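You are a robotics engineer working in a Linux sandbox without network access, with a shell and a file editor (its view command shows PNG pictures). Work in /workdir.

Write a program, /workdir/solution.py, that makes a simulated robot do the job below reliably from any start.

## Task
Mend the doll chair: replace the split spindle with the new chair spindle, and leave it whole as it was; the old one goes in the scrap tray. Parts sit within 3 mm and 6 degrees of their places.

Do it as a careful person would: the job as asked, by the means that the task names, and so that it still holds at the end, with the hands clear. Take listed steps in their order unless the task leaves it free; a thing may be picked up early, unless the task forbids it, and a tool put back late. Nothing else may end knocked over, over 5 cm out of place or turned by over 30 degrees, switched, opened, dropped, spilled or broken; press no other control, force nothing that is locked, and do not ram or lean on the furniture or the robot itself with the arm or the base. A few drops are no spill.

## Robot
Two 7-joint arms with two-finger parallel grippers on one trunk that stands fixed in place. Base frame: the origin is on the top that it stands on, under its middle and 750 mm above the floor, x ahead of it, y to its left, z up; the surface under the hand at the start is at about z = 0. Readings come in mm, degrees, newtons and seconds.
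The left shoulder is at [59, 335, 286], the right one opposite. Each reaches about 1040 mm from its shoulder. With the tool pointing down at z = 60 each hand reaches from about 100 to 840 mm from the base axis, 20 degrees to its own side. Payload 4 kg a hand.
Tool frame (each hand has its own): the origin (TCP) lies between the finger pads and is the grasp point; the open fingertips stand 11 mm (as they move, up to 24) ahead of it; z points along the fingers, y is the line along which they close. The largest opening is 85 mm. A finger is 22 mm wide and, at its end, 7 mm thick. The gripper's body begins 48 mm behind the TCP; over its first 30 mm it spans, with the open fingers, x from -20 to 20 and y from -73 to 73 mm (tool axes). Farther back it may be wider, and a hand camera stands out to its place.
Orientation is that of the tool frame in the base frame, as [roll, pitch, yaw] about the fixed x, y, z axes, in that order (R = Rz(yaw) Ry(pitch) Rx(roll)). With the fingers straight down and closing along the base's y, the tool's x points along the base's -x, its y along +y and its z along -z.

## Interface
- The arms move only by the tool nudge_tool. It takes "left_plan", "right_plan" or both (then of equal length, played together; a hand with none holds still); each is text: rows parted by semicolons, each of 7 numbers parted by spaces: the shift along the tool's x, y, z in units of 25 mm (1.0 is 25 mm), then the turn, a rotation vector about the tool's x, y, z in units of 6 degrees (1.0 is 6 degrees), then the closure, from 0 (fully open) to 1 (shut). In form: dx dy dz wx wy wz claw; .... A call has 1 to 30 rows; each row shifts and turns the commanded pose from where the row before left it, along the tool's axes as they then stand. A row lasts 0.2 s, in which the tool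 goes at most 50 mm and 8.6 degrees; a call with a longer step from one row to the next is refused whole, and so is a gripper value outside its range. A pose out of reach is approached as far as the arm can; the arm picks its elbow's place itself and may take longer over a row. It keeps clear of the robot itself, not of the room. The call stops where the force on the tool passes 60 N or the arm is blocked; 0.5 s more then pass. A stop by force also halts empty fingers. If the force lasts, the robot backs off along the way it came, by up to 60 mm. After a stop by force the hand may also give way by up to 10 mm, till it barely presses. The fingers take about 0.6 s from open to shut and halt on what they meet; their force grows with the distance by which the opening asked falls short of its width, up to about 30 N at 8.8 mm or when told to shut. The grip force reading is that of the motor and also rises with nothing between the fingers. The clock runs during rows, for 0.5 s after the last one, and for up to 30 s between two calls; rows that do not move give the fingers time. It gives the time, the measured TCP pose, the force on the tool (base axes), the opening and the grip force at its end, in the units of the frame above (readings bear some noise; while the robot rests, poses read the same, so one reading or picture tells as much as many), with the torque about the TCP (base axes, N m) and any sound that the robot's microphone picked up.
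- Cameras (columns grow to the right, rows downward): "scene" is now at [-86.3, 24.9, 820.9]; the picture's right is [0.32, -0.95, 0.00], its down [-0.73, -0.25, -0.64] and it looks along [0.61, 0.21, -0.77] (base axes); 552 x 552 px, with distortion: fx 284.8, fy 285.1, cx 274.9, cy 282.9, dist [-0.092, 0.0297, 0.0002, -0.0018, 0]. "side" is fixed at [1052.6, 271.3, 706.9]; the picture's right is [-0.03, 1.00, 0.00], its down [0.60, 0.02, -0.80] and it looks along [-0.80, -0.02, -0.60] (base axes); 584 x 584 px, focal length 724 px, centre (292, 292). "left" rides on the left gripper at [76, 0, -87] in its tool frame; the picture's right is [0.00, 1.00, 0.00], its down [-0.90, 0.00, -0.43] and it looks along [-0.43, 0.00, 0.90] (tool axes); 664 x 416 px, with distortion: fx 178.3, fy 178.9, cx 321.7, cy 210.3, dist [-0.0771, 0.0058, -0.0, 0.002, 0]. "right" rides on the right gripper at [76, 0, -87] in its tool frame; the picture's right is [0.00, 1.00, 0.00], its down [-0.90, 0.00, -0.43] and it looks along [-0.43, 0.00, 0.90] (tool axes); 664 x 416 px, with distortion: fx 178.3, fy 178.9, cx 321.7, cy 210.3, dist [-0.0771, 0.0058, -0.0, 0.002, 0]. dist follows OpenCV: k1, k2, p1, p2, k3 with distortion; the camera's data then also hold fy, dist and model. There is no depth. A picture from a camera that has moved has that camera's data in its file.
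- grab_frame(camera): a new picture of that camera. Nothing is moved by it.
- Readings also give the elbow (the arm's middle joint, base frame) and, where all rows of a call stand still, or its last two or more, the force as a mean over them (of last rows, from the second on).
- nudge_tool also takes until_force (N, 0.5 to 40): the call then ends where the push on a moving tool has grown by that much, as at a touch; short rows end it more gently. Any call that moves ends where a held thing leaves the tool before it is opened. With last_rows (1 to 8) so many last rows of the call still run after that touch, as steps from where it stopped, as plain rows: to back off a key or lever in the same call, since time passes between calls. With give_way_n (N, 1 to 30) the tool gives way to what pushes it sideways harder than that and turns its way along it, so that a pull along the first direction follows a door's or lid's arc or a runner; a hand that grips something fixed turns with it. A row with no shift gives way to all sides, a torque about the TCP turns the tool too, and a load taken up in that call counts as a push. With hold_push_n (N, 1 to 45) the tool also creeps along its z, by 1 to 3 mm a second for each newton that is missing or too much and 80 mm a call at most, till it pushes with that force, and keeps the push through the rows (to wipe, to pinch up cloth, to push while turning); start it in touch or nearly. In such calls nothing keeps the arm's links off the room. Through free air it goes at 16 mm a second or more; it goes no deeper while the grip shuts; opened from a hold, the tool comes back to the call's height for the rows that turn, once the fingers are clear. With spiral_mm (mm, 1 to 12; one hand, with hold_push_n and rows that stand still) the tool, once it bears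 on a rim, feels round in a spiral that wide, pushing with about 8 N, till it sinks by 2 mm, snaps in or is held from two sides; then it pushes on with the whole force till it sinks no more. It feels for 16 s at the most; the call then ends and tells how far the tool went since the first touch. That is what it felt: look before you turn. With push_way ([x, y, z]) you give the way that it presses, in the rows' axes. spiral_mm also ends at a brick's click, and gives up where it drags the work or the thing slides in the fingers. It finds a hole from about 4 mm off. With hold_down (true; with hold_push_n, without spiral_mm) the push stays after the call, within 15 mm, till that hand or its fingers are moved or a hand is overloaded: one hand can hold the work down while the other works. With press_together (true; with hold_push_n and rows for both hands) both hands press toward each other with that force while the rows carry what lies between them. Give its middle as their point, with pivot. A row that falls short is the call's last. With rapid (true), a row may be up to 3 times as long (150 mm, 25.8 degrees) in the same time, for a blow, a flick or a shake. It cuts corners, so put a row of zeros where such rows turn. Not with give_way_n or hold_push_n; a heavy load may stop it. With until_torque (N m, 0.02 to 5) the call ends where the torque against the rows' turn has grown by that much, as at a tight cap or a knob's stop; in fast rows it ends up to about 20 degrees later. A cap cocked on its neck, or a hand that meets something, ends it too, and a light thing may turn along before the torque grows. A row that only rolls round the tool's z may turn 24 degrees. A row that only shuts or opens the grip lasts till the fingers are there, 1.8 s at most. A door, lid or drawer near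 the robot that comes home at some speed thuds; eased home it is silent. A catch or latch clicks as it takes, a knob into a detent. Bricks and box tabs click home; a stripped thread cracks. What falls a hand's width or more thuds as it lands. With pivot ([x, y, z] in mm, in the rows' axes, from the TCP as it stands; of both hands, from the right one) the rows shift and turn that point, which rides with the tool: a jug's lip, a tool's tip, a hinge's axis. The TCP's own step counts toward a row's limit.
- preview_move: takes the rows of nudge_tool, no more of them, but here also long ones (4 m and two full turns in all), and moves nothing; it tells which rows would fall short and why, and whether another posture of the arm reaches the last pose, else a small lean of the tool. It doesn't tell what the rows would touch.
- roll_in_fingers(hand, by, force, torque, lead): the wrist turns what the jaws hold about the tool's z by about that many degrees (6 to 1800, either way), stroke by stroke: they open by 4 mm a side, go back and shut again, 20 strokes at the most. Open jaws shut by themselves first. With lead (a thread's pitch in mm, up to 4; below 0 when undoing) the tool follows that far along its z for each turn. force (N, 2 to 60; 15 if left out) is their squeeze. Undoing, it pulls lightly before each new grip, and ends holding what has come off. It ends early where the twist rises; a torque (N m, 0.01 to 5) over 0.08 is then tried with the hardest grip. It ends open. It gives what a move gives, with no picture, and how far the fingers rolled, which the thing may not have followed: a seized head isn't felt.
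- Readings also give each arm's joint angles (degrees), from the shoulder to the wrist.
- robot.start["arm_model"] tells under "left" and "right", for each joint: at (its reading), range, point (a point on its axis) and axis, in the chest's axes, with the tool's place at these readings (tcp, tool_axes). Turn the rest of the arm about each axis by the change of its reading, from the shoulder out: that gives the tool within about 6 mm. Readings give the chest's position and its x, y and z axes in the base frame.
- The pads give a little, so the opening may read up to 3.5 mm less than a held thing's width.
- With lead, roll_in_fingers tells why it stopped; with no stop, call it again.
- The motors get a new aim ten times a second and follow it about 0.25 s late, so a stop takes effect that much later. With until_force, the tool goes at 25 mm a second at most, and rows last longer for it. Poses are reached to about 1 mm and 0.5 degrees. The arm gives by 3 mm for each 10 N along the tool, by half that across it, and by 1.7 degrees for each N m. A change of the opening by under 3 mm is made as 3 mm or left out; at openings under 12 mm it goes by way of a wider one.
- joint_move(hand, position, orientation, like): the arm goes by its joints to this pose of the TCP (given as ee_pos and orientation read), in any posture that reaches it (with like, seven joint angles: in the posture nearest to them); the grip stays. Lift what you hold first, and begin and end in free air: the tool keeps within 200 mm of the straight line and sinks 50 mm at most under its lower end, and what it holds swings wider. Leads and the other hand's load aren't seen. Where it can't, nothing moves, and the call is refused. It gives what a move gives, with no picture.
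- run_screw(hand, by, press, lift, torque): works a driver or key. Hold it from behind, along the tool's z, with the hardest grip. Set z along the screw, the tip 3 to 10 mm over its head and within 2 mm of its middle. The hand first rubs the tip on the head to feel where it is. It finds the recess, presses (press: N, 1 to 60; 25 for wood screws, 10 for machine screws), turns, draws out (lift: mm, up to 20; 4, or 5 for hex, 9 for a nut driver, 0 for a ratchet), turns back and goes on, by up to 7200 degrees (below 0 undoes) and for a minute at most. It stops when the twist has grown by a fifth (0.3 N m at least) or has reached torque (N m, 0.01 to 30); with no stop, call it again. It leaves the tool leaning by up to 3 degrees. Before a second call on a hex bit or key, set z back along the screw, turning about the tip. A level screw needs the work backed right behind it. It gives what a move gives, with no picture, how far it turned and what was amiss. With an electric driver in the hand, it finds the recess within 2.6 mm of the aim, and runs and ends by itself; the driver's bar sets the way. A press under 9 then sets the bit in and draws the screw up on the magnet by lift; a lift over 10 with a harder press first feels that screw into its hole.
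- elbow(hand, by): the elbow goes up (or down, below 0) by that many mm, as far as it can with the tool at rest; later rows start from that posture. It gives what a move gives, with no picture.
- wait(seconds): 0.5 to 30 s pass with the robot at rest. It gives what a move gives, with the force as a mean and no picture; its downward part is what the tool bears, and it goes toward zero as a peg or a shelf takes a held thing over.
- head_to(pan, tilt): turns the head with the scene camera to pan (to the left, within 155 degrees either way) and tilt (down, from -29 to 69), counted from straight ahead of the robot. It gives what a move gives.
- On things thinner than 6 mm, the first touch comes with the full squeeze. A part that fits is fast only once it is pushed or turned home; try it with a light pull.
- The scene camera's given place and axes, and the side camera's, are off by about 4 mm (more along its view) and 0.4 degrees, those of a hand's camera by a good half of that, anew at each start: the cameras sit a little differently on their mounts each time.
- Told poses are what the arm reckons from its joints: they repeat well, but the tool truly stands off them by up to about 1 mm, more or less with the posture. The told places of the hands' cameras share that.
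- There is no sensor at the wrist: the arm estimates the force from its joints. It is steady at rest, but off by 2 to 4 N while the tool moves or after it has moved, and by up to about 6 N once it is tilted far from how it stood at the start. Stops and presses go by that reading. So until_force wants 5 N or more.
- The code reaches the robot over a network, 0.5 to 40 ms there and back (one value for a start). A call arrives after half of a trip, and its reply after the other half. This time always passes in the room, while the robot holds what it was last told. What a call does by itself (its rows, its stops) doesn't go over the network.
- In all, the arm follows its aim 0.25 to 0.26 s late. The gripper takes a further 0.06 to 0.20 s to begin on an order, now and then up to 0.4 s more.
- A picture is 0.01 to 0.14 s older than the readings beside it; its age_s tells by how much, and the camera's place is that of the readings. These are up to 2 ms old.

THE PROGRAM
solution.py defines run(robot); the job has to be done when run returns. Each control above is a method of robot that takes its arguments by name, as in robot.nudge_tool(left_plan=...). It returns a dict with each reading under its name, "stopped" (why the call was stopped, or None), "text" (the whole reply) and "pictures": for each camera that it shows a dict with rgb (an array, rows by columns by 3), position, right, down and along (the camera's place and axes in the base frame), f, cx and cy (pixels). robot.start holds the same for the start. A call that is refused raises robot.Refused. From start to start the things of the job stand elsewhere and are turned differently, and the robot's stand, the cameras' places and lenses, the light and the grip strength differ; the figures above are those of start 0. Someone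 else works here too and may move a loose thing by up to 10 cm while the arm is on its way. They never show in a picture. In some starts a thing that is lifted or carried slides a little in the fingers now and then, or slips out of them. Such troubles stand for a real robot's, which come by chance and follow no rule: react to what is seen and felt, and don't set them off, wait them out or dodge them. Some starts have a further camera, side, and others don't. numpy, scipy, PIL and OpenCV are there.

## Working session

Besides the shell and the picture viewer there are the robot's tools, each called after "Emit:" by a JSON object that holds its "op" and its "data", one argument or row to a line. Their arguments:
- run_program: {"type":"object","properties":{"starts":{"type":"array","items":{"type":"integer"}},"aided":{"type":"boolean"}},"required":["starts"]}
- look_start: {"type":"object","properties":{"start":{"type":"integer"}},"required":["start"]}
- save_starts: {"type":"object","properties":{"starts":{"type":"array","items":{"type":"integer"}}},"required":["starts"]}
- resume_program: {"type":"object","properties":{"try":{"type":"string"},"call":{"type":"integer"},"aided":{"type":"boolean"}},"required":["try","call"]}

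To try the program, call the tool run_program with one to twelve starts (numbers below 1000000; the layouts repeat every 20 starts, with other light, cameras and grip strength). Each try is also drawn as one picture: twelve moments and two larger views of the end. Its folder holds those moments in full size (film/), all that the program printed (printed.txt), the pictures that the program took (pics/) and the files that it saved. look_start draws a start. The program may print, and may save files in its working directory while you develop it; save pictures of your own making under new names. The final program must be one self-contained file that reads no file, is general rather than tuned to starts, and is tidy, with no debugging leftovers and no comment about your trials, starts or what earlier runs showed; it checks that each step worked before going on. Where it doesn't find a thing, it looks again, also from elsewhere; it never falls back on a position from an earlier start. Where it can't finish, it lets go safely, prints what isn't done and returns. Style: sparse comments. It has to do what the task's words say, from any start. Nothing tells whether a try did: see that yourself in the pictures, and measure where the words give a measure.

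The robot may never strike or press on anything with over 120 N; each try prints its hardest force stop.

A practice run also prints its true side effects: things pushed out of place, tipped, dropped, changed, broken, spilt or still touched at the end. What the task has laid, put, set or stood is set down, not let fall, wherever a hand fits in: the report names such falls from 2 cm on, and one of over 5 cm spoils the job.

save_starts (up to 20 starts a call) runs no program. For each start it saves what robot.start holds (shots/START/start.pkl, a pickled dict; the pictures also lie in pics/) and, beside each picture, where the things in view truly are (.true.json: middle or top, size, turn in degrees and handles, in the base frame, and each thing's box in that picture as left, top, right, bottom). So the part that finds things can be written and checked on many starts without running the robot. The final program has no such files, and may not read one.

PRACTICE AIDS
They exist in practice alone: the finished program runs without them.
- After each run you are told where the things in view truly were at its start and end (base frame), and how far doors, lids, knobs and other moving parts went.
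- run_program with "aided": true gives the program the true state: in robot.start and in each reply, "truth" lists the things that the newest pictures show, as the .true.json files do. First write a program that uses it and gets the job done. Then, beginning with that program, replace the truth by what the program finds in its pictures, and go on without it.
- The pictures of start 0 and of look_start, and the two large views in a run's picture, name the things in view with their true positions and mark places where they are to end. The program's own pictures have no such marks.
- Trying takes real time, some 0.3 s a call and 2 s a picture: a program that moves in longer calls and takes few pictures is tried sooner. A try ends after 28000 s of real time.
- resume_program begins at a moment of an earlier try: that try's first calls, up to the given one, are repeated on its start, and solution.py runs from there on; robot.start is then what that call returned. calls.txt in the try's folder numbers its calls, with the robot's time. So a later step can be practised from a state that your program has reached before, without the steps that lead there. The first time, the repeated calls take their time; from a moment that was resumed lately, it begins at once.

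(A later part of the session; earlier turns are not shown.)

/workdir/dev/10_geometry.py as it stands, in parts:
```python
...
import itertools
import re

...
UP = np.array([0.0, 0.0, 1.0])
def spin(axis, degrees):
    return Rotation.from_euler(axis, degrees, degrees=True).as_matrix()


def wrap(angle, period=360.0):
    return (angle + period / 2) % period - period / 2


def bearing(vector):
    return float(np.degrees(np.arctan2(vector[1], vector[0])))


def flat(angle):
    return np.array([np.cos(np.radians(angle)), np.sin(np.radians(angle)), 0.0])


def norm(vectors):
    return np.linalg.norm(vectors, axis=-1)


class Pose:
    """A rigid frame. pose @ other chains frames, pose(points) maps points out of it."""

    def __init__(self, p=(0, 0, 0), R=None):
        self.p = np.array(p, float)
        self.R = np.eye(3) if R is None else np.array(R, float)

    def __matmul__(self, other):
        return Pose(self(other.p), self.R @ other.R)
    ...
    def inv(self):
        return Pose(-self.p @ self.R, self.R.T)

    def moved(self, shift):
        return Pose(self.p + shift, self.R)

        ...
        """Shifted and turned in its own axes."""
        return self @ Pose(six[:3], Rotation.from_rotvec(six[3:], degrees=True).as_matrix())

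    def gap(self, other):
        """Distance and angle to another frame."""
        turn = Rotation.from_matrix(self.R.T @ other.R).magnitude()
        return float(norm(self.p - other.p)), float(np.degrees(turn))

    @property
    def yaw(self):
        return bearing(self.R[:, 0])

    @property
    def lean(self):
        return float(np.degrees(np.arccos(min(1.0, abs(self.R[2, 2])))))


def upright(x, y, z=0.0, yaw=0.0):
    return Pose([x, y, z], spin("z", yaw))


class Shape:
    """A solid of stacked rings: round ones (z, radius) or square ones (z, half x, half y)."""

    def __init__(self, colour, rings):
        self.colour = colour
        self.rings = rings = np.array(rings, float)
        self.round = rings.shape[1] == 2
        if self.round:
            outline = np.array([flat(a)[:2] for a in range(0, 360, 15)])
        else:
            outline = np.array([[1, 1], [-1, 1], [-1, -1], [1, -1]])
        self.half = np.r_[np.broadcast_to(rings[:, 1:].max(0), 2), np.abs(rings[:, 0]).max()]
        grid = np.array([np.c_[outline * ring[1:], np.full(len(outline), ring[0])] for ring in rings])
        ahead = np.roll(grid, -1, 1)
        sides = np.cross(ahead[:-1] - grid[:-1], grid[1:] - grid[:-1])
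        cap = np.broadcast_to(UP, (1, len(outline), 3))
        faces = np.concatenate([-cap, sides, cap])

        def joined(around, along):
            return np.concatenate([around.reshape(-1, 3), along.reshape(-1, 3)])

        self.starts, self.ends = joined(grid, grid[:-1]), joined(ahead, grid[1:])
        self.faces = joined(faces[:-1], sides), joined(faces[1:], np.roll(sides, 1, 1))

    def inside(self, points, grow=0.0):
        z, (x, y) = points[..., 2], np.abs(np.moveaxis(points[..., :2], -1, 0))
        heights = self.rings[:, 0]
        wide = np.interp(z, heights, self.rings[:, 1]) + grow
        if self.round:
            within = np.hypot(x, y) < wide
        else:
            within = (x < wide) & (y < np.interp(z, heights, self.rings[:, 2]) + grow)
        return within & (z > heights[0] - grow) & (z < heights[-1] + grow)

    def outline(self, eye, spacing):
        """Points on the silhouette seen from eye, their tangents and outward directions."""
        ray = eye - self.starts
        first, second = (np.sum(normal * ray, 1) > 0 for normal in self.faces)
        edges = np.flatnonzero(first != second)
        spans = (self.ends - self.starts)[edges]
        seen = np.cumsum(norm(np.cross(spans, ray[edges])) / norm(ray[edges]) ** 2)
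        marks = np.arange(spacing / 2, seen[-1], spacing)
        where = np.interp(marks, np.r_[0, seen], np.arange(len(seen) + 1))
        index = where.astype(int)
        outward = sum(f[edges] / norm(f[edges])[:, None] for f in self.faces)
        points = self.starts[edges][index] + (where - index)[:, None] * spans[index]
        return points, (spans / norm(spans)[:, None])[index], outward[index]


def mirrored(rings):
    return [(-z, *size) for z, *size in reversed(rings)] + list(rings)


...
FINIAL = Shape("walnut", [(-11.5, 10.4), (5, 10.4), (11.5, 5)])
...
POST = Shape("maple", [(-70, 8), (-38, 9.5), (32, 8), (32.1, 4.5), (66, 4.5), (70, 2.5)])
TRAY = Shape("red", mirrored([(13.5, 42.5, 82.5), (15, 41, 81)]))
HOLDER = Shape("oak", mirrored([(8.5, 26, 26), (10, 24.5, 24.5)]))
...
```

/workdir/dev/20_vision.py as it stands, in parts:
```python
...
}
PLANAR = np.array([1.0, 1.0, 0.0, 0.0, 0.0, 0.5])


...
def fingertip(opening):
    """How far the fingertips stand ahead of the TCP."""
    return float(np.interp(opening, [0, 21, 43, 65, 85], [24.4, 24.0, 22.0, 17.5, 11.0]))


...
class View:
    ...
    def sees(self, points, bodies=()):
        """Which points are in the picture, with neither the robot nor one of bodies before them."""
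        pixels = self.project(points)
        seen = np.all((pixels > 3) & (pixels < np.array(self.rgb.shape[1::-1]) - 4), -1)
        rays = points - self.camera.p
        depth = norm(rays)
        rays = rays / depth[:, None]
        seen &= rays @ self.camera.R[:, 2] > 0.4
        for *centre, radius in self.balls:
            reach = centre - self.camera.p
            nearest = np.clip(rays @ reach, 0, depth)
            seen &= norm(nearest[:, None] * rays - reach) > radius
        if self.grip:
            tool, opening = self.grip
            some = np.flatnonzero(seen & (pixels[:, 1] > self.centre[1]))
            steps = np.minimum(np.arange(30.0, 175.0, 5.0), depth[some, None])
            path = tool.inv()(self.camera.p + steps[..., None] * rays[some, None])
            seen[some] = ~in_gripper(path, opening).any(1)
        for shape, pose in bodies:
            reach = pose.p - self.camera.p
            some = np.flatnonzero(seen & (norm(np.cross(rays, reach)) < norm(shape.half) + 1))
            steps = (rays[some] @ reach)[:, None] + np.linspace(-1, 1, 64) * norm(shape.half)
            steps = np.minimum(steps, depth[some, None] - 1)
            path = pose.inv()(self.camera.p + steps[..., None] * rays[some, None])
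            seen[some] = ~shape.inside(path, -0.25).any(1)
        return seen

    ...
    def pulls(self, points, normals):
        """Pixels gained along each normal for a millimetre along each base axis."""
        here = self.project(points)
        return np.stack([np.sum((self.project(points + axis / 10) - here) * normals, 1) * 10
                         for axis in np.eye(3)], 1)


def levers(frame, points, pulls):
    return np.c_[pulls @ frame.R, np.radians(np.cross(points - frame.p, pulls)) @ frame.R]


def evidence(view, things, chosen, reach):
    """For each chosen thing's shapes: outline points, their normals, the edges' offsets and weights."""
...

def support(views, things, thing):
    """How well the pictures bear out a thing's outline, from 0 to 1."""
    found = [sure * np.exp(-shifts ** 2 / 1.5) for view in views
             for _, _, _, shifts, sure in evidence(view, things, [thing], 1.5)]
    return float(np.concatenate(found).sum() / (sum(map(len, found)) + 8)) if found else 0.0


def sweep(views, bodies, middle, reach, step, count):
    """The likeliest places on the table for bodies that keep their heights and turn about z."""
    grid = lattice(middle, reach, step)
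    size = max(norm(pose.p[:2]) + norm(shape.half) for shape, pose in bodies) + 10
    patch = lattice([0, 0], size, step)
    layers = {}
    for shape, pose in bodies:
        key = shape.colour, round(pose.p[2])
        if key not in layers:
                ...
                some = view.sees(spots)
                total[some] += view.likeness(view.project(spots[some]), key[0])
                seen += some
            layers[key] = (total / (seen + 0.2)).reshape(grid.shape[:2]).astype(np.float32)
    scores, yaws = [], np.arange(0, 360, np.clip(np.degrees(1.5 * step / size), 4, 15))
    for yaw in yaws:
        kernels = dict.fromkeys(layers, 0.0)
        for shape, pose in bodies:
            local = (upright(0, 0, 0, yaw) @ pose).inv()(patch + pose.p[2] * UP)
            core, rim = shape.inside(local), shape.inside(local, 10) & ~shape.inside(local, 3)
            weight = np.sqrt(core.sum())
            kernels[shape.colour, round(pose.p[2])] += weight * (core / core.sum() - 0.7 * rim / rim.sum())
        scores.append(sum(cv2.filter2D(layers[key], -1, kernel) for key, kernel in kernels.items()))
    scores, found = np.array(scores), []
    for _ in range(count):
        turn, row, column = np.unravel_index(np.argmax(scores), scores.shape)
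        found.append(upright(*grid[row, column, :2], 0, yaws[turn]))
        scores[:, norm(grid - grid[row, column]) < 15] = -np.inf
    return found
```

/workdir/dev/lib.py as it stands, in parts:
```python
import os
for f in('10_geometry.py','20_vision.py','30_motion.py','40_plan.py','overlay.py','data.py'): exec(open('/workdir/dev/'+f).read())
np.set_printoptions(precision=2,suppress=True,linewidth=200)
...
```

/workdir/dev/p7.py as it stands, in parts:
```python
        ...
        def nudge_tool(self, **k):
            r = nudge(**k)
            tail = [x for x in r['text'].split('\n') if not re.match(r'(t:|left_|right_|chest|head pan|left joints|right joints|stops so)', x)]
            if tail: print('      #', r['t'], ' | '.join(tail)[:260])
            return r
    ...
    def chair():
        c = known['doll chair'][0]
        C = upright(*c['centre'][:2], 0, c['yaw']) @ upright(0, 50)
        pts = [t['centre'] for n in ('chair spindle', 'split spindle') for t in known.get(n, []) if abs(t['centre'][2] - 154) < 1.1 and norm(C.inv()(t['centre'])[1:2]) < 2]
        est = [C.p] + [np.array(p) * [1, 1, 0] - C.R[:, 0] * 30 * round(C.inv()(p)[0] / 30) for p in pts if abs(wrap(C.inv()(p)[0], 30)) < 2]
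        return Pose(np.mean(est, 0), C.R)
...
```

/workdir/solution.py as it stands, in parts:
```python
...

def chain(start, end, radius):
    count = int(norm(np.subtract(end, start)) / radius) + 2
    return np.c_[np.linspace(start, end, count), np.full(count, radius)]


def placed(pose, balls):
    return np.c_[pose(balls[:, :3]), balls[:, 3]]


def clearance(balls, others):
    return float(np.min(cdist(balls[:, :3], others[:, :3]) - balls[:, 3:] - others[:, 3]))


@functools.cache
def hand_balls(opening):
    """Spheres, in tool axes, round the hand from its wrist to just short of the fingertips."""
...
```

```bash
cd /workdir/dev && mkdir -p old && cp 10_geometry.py 20_vision.py 30_motion.py 40_plan.py old/ && python3 - <<'EOF'
s=open('10_geometry.py').read()
a=s.index('    def inside(self'); b=s.index('    def outline(self, eye')
s=s[:a]+'''    def distance(self, points):
        """About how far points are from the surface; below 0 inside."""
        x, y, z = np.moveaxis(points, -1, 0)
        wide, long = (np.interp(z, self.rings[:, 0], self.rings[:, k]) for k in (1, -1))
        sides = [np.hypot(x, y) - wide] if self.round else [np.abs(x) - wide, np.abs(y) - long]
        over = np.stack([*sides, np.abs(z) - self.half[2]], -1)
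        distance = norm(np.maximum(over, 0)) + np.minimum(over.max(-1), 0)
        if self.wall:
            hollow = np.minimum(-np.maximum(*sides), z + self.half[2]) - self.wall
            return np.maximum(distance, hollow)
        return distance

    def balls(self):
        """Spheres along the longest axis."""
        radius = self.half.min() * (1 if self.round else 1.5)
        end = np.eye(3)[np.argmax(self.half)] * (self.half.max() - radius / 2)
        return chain(-end, end, radius)

'''+s[b:]
s=s.replace('''    def __init__(self, colour, rings):
        self.colour = colour
''','''    def __init__(self, colour, rings, wall=0.0):
        self.colour, self.wall = colour, wall
''')
s=s.replace('''TRAY = Shape("red", mirrored([(13.5, 42.5, 82.5), (15, 41, 81)]))''','''LEGS = Shape("maple", mirrored([(44, 78, 70)]))
TRAY = Shape("red", mirrored([(13.5, 42.5, 82.5), (15, 41, 81)]), wall=5)''')
s=s.replace('''class Shape:''','''def chain(start, end, radius):
    """Spheres (x, y, z, radius) along a line."""
    count = int(norm(np.subtract(end, start)) / radius) + 2
    return np.c_[np.linspace(start, end, count), np.full(count, radius)]


def placed(pose, balls):
    return np.c_[pose(balls[:, :3]), balls[:, 3]]


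def clearance(balls, others):
    return float(np.min(cdist(balls[:, :3], others[:, :3]) - balls[:, 3:] - others[:, 3]))


class Shape:''')
s=s.replace('''    @property
    def lean(self):
        return float(np.degrees(np.arccos(min(1.0, abs(self.R[2, 2])))))
''','''    @property
    def lean(self):
        return angle(self.R[:, 2], UP * np.sign(self.R[2, 2] + 1e-9))
''')
s=s.replace('''def wrap(angle, period=360.0):
    return (angle + period / 2) % period - period / 2
''','''def wrap(degrees, period=360.0):
    return (degrees + period / 2) % period - period / 2
''').replace('''def flat(angle):
    return np.array([np.cos(np.radians(angle)), np.sin(np.radians(angle)), 0.0])
''','''def flat(degrees):
    return np.array([np.cos(np.radians(degrees)), np.sin(np.radians(degrees)), 0.0])
''').replace('''class Pose:''','''def angle(first, second):
    return float(np.degrees(np.arctan2(norm(np.cross(first, second)), first @ second)))


class Pose:''')
open('10_geometry.py','w').write(s)

s=open('20_vision.py').read()
s=s.replace("seen[some] = ~shape.inside(path, -0.25).any(1)","seen[some] = shape.distance(path).min(1, initial=0) > -0.25")
s=s.replace('''            local = (upright(0, 0, 0, yaw) @ pose).inv()(patch + pose.p[2] * UP)
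            core, rim = shape.inside(local), shape.inside(local, 10) & ~shape.inside(local, 3)
''','''            local = (upright(0, 0, 0, yaw) @ pose).inv()(patch + pose.p[2] * UP)
            distance = shape.distance(local, hollow=False)
            core, rim = distance < 0, (distance > 3) & (distance < 10)
''')
a=s.index('def support('); b=s.index('def sweep(')
s=s[:a]+'''def support(views, things, thing):
    """How well the pictures bear out a thing's outline, from 0 to 1, on its worst side."""
    weights, ways = [np.zeros(0)], [np.zeros((0, 2))]
    for view in views:
        for _, points, normals, shifts, sure in evidence(view, things, [thing], 1.5):
            weights.append(sure * np.exp(-shifts ** 2 / 1.5))
            ways.append(view.pulls(points, normals)[:, :2])
    weights, ways = np.concatenate(weights), np.vstack(ways)
    facing = (ways @ np.array([flat(a)[:2] for a in range(0, 180, 15)]).T / norm(ways)[:, None]) ** 4
    mean = weights.sum() / (len(weights) + 6)
    return float(np.min((weights @ facing + 6 * mean) / (facing.sum(0) + 6)))


'''+s[b:]
s=s.replace('''PLANAR = np.array([1.0, 1.0, 0.0, 0.0, 0.0, 0.5])
''','')
s=s.replace('''def levers(''','''def sliding(pose, spread):
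    """The six spreads of a thing that may slide and turn on a level top."""
    return np.r_[np.hypot(*pose.R[:2]) * spread, np.abs(pose.R[2]) * spread / 2]


def levers(''')
open('20_vision.py','w').write(s)
s=open('10_geometry.py').read()
s=s.replace("def distance(self, points):","def distance(self, points, hollow=True):").replace('''        if self.wall:
            hollow = np.minimum(-np.maximum(*sides), z + self.half[2]) - self.wall
            return np.maximum(distance, hollow)
''','''        if self.wall and hollow:
            return np.maximum(distance, np.minimum(-np.maximum(*sides), z + self.half[2]) - self.wall)
''')
open('10_geometry.py','w').write(s)
EOF
cat > 30_motion.py <<'EOF'


SHOULDERS = {"left": np.array([59.0, 335.0, 286.0]), "right": np.array([59.0, -335.0, 286.0])}
UPPER_ARM, FOREARM, HAND, WIDEST, MOST_ROLL = 420.0, 314.0, 310.0, 85.3, 155.0


class Trouble(Exception):
    """A step went wrong; the job goes on from what is seen next."""


def aimed(heading, tilt=0.0, roll=0.0):
    """Tool axes whose fingers lean by tilt toward heading; roll 0 has the camera on that side."""
    return spin("z", heading) @ spin("y", 180 - tilt) @ spin("z", 180 + roll)


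def backed(tool, distance):
    return tool @ Pose(-distance * UP)


@functools.cache
def hand_balls(opening):
    """Spheres, in tool axes, round the hand from its wrist to just short of the fingertips."""
    balls = [chain([0, 0, -95], [0, 0, -135], 41), chain([0, 0, -170], [0, 0, -HAND], 50),
             chain([0, -25, -68], [0, 25, -68], 22), chain([45, 0, -112], [82, 0, -98], 23),
             chain([50, -25, -160], [50, 25, -160], 30), chain([-41, 0, -92], [-41, 0, -112], 16)]
    for side in (-1, 1):
        root = [0, side * (opening / 2 + 12), fingertip(opening) - 45]
        balls += [chain([0, side * (opening / 2 + 3), fingertip(opening) - 25], root, 12),
                  chain(root, [0, side * (54 + opening / 12), -62], 14)]
    return np.vstack(balls)


def finger_ends(opening):
    """Points on the edges of both fingers' ends, as spheres of no size."""
    return np.array([[x, side * (opening / 2 + y), fingertip(opening) - back, 0] for x in (-11, 0, 11)
                     for side in (-1, 1) for y, back in ((0, 0), (7, 0), (0, 12), (10, 12))])


class Arm:
    def __init__(self, robot, side, readings):
        self.robot, self.side, self.readings = robot, side, readings
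        self.shoulder = SHOULDERS[side]
        self.aim, self.claw, self.heard = self.pose, 0.0, ""

    @property
    def pose(self):
        turn = Rotation.from_euler("xyz", self.readings[self.side + "_orientation"], degrees=True)
        return Pose(self.readings[self.side + "_ee_pos"], turn.as_matrix())

    @property
    def opening(self):
        return self.readings[self.side + "_grip_width"]

    @property
    def force(self):
        return np.array(self.readings[self.side + "_force"])

    def heading(self, point):
        return bearing(point - self.shoulder)

    def joints(self, pose):
        """Elbow and wrist for a tool pose, taking the elbow at its highest."""
        wrist = pose(-HAND * UP)
        span = norm(wrist - self.shoulder)
        way = (wrist - self.shoulder) / span
        along = min((UPPER_ARM ** 2 - FOREARM ** 2 + span ** 2) / (2 * span), UPPER_ARM)
        rise = (UP - way[2] * way) / np.sqrt(1 - way[2] ** 2)
        return self.shoulder + along * way + np.sqrt(UPPER_ARM ** 2 - along ** 2) * rise, wrist

    def posture(self, pose):
        """The seven joint angles that go with joints()."""
        elbow, wrist = self.joints(pose)
        heading = self.heading(wrist)
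        upper, fore = (bearing([link[2], link @ flat(heading)]) for link in (elbow - self.shoulder, wrist - elbow))
        hand = (spin("z", heading) @ spin("y", fore)).T @ pose.R @ spin("z", 180)
        fifth = wrap(bearing(hand[:, 2]), 180)
        hand = spin("z", -fifth) @ hand
        sixth, seventh = bearing(hand[[2, 0], 2]), bearing(hand[1, [1, 0]])
        mirror = np.sign(self.shoulder[1])
        return [-heading * mirror, upper, 0.0, fore - upper, fifth * mirror, sixth, seventh * mirror]

    def roll(self, pose):
        """About the last joint's angle, which cannot pass 180."""
        x, y, _ = flat(self.heading(pose(-HAND * UP)) + 90) @ pose.R
        return bearing([-y, -x])

    def slack(self, pose):
        """How far a pose is inside the arm's range; a degree counts as a millimetre."""
        elbow, wrist = self.joints(pose)
        span = wrist - self.shoulder
        bend = np.degrees(np.arccos(np.clip(pose.R[:, 2] @ (wrist - elbow) / FOREARM, -1, 1)))
        return min(725 - norm(span), norm(span) - 255, norm(span[:2]) - 110, 115 - bend,
                   MOST_ROLL - abs(self.roll(pose)))

    def within_reach(self, pose, heights):
        """The pose with those axes, at one of those heights, that is nearest and in easy reach."""
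        outward = flat(self.heading(pose(-HAND * UP)))
        spots = [Pose([*(pose.p + shift * outward)[:2], z], pose.R) for z in heights for shift in range(-300, 301, 20)]
        return max(spots, key=lambda spot: 10 * min(self.slack(spot), 8) + min(self.slack(spot), 30)
                   - norm((spot.p - pose.p)[:2]) / 5 + spot.p[2] / 2)

    def balls(self, pose=None, opening=None):
        """Spheres round the whole arm, as it stands or as it would for a tool pose."""
        elbow, wrist = self.joints(pose or self.pose)
        if pose is None:
            pose, opening, elbow = self.pose, self.opening, self.readings[self.side + "_elbow"]
        return np.vstack([placed(pose, hand_balls(round(opening))), chain(wrist, elbow, 52),
                          chain(elbow, self.shoulder, 58),
                          chain(self.shoulder, self.shoulder * [1, 1, 0], 58)])

    def route(self, start, goal, stride=40.0, turn=8.4):
        """Poses along the straight line, rolling the way round that the last joint allows."""
        rolled = self.roll(start)
        if abs(rolled) > MOST_ROLL:
            rolled += 360 * round((self.readings[self.side + "_joint angles"][6] * np.sign(self.shoulder[1]) - rolled) / 360)
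        axis = np.cross(start.R[:, 2], goal.R[:, 2])
        swing = axis / (norm(axis) + 1e-12) * angle(start.R[:, 2], goal.R[:, 2])
        twist = bearing(((Rotation.from_rotvec(swing, degrees=True).as_matrix() @ start.R).T @ goal.R)[:, 0])
        if abs(twist) > 10:
            twist += 360 * round((self.roll(goal) - rolled - twist) / 360)
        count = int(max(norm(goal.p - start.p) / stride, np.hypot(norm(swing), twist) / turn)) + 1
        shares = np.linspace(0, 1, count + 1)[:, None]
        swings, twists = (Rotation.from_rotvec(shares * way, degrees=True).as_matrix() for way in (swing, twist * UP))
        return [Pose(start.p + share * (goal.p - start.p), axes) for share, axes in zip(shares, swings @ start.R @ twists)]

    def plan(self, poses):
        rows = []
        for here, there in itertools.pairwise(poses):
            step = here.inv() @ there
            turn = Rotation.from_matrix(step.R).as_rotvec(degrees=True)
            rows.append(" ".join(f"{value:.4f}" for value in (*step.p / 25, *turn / 6, self.claw)))
        return {self.side + "_plan": ";".join(rows)}

    def can_pass(self, *stops):
        poses = [self.aim]
        for stop in stops:
            poses += self.route(poses[-1], stop, 100, 25)[1:]
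        return "fall short" not in self.robot.preview_move(**self.plan(poses[:31]))["text"]

    def play(self, poses, **options):
        """Run through the poses. Gives None if all went well, else why not."""
        self.heard = ""
        for first in range(0, len(poses) - 1, 30):
            reply = self.robot.nudge_tool(**self.plan(poses[first:first + 31]), **options)
            self.readings.update(reply)
            self.heard += "".join(re.findall(r"heard:.*", reply["text"]))
            if reply["stopped"] or "as far as the arm can" in reply["text"]:
                self.aim = self.pose
                return reply["stopped"] or "a pose was out of reach"
        self.aim = poses[-1]
        return None

    def move(self, goal, stride=40.0):
        """Go through free air."""
        distance, turn = self.aim.gap(self.pose)
        if distance > 1.5 or turn > 0.6:
            self.aim = self.pose
        self.strain(goal, stride)

    def strain(self, goal, stride):
        """Shift the aim, even though the hand may be held back."""
        failure = self.play(self.route(self.aim, goal, stride))
        if failure:
            raise Trouble(f"the {self.side} arm stopped: {failure}")

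    def travel(self, goal, room, cargo=np.zeros((0, 4))):
        """Go up, across and down to goal by a low way that is clear and within reach."""
        body = np.vstack([hand_balls(round(self.opening)), cargo])
        start, ways = self.aim, []
        for lift in range(0, 330, 20):
            ends = [pose.moved((max(start.p[2], goal.p[2]) + lift - pose.p[2]) * UP) for pose in (start, goal)]
            turns = [pose.R for pose in self.route(*ends, turn=4)]
            half = turns[len(turns) // 2]
            for first, last in (start.R, goal.R), (start.R, half), (half, goal.R):
                stops = [start, Pose(ends[0].p, first), Pose(ends[1].p, last), goal]
                legs = [self.route(a, b, 20) for a, b in itertools.pairwise(stops)]
                across = np.vstack([placed(pose, body) for pose in legs[1]])
                turning = legs[0] * (first is half) + legs[2] * (last is half)
                free = room(np.vstack([across, *(placed(pose, body) for pose in turning)]))
                if norm(ends[0].p - ends[1].p) > 120:
                    free = min(free, across[:, 2].min() - 110)
                slack = min(self.slack(pose) for leg in legs for pose in leg[::-2]) - min(self.slack(start), 0)
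                ways.append((min(free, 20) + 3 * min(slack, 0) - bool(turning), stops))
            if max(score for score, _ in ways) >= 19:
                break
        for stop in max(ways, key=lambda way: way[0])[1][1:]:
            if max(stop.gap(self.aim)) > 0.3:
                self.move(stop, 20.0 if stop.p[2] < self.aim.p[2] - 1 else 40.0)

    def swing(self, goal):
        """Go by the joints, which keeps the shoulder from winding up as the tool's lean changes."""
        orientation = Rotation.from_matrix(goal.R).as_euler("xyz", degrees=True)
        try:
            reply = self.robot.joint_move(hand=self.side, position=goal.p.tolist(), orientation=orientation.tolist(),
                                          like=np.array(self.posture(goal)).tolist())
        except self.robot.Refused:
            return
        self.readings.update(reply)
        self.aim = self.pose if reply["stopped"] else goal
        if reply["stopped"]:
            raise Trouble(f"the {self.side} arm stopped: {reply['stopped']}")

    def settle(self, goal, within=0.5):
        """Go there and make up for the joints' friction."""
        self.move(goal, 20.0)
        for _ in range(3):
            distance, turn = self.pose.gap(goal)
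            if distance < within and turn < 0.3:
                break
            self.aim = self.pose
            self.move(goal)

    def feel(self, goal, force, stride):
        """Go toward goal till something is met. Tells whether it was."""
        return self.play(self.route(self.aim, goal, stride), until_force=force) is not None

    def grip(self, opening):
        claw = float(np.clip(1 - opening / WIDEST, 0, 1))
        if claw != self.claw:
            self.claw = claw
            self.play([self.aim] * 2)
EOF
cat > 40_plan.py <<'EOF'


SEAT_TOP, RAIL_TOP, CHAIR_TOP = 103.0, 231.0, 254.0
ALL_ROUND = [spin("z", yaw) for yaw in range(0, 360, 15)]
PECKS = sorted(itertools.product((0, 2.2, -2.2, 4.4, -4.4), (0, 2, -2)), key=lambda peck: np.hypot(*peck))


@dataclass(eq=False)
class Site:
    """A place for a part, in the frame of the thing that bears it."""
    carrier: Thing
    point: tuple
    stances: list
    depth: float = 0.0  # how far the part slides in or on
    tolerance: tuple = (4, 4, 4)

    def pose(self, stance=None):
        return self.carrier.pose @ Pose(self.point, self.stances[0] if stance is None else stance)

    def holds(self, pose):
        local = self.carrier.pose.inv() @ pose
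        return (np.all(np.abs(local.p - self.point) < self.tolerance)
                and abs(angle(local.R[:, 2], UP) - angle(self.stances[0][:, 2], UP)) < 25)


class Part(Thing):
    """A loose part. Its grasps are tool poses in its own frame, each with how poor a hold it is."""

    def __init__(self, name, shape, width, grasps, origin, home, park=None):
        super().__init__(name, shape)
        self.width, self.grasps = width, grasps
        self.origin, self.home, self.park = origin, home, park or origin
        self.site, self.carrier, self.local = origin, origin.carrier, Pose(origin.point)
        self.fast = self.lost = False
        self.mirages = []

    def stances(self):
        """The frames that describe it equally well as it is now, each with y level."""
        pose = self.pose
        if not self.shape.round:
            return [pose]
        if pose.lean < 30:
            return [pose @ Pose(R=turn) for turn in ALL_ROUND]
        level = spin("z", bearing(UP @ pose.R))
        ends = [np.eye(3)] + [spin("y", 180)] * (self.shape is not FINIAL)
        return [pose @ Pose(R=level @ end @ spin("z", turn)) for end in ends for turn in (0, 180)]

    def rests(self, floor):
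        """The ways in which it may come to rest on a level top."""
        if not self.shape.round:
            return [upright(0, 0, floor + self.shape.half[2])]
        lying = Pose((floor + self.shape.half[0]) * UP, spin("y", 90))
        return [upright(0, 0, floor + self.shape.half[2])] * (self.shape is FINIAL) + [lying]


def grasp_list(height, *grasps):
    """From (pitch, where the gripped point lies across and ahead in the tool, flaw), both ways round."""
    found = []
    for (pitch, across, ahead, flaw), sign in itertools.product(grasps, (1, -1)):
        axes = aimed(0, sign * pitch) if pitch else aimed(90 - 90 * sign)
        found.append((Pose(height * UP - axes @ [sign * across, 0, ahead], axes), flaw))
    return found


FINIAL_GRASPS = grasp_list(0, (0, 0, 15.5, 0), (45, 0, 21.5, 40))
RAIL_GRASPS = grasp_list(0, (0, 0, 18, 0))
NEW_GRASPS = grasp_list(48, (0, 0, 8, 0), (45, 7, 20, 40))
SPLIT_GRASPS = grasp_list(48, (55, 0, 14, 0), (47, 0, 14, 3), (40, 0, 14, 6), (33, 0, 14, 9), (90, 0, 19.5, 0))


def plan_hold(left, right, chair, room, finials):
    """Poses for the right hand to press the chair down, best first, each with the left's finial grips."""
    grips = [[finial.pose @ Pose(R=turn) @ FINIAL_GRASPS[0][0] for turn in ALL_ROUND[::3]] for finial in finials]
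    grips = [[(tool, np.vstack([left.balls(tool, 40), left.balls(backed(tool, 40), 40)]))
              for tool in tools if left.slack(tool) > 12] for tools in grips]
    corners, found = finger_ends(0)[:, :3], []
    spots = [(-45, SEAT_TOP), (-58, SEAT_TOP), (-72, SEAT_TOP), (-85, SEAT_TOP), (0, RAIL_TOP)]
    for (v, z), swing, tilt, roll in itertools.product(
            spots, range(-60, 61, 10), (35, 45, 55, 65), range(-120, 121, 30)):
        spot = chair([0, v, z])
        axes = aimed(right.heading(spot) + swing, tilt, roll)
        reach = corners @ axes.T
        tool = Pose(spot - reach[reach[:, 2] < reach[:, 2].min() + 1].mean(0), axes)
        slack = right.slack(tool)
        if slack < 5 or not all(grips):
            continue
        hand = placed(tool, hand_balls(0))
        free = room(hand[hand[:, 3] > 12])
        if free < 6 or room(hand) < 0:
            continue
        balls = right.balls(tool, 0)
        chosen = [max(((clearance(balls, near), grip) for grip, near in side), key=lambda pair: pair[0])
                  for side in grips]
        apart = min(gap for gap, _ in chosen)
        lever = min(v + 100, 50)
        score = min(free, 20) + min(apart, 40) + min(slack, 40) / 2 + 0.6 * lever - abs(tilt - 45) / 5 - abs(swing) / 10
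        found.append((score, tool, [grip for _, grip in chosen]))
    return [entry[1:] for entry in sorted(found, key=lambda entry: -entry[0])]
EOF
sed -i 's/^import re$/import re\nfrom dataclasses import dataclass/; /^from scipy.optimize/d' 10_geometry.py
```

```text
(no output)
```

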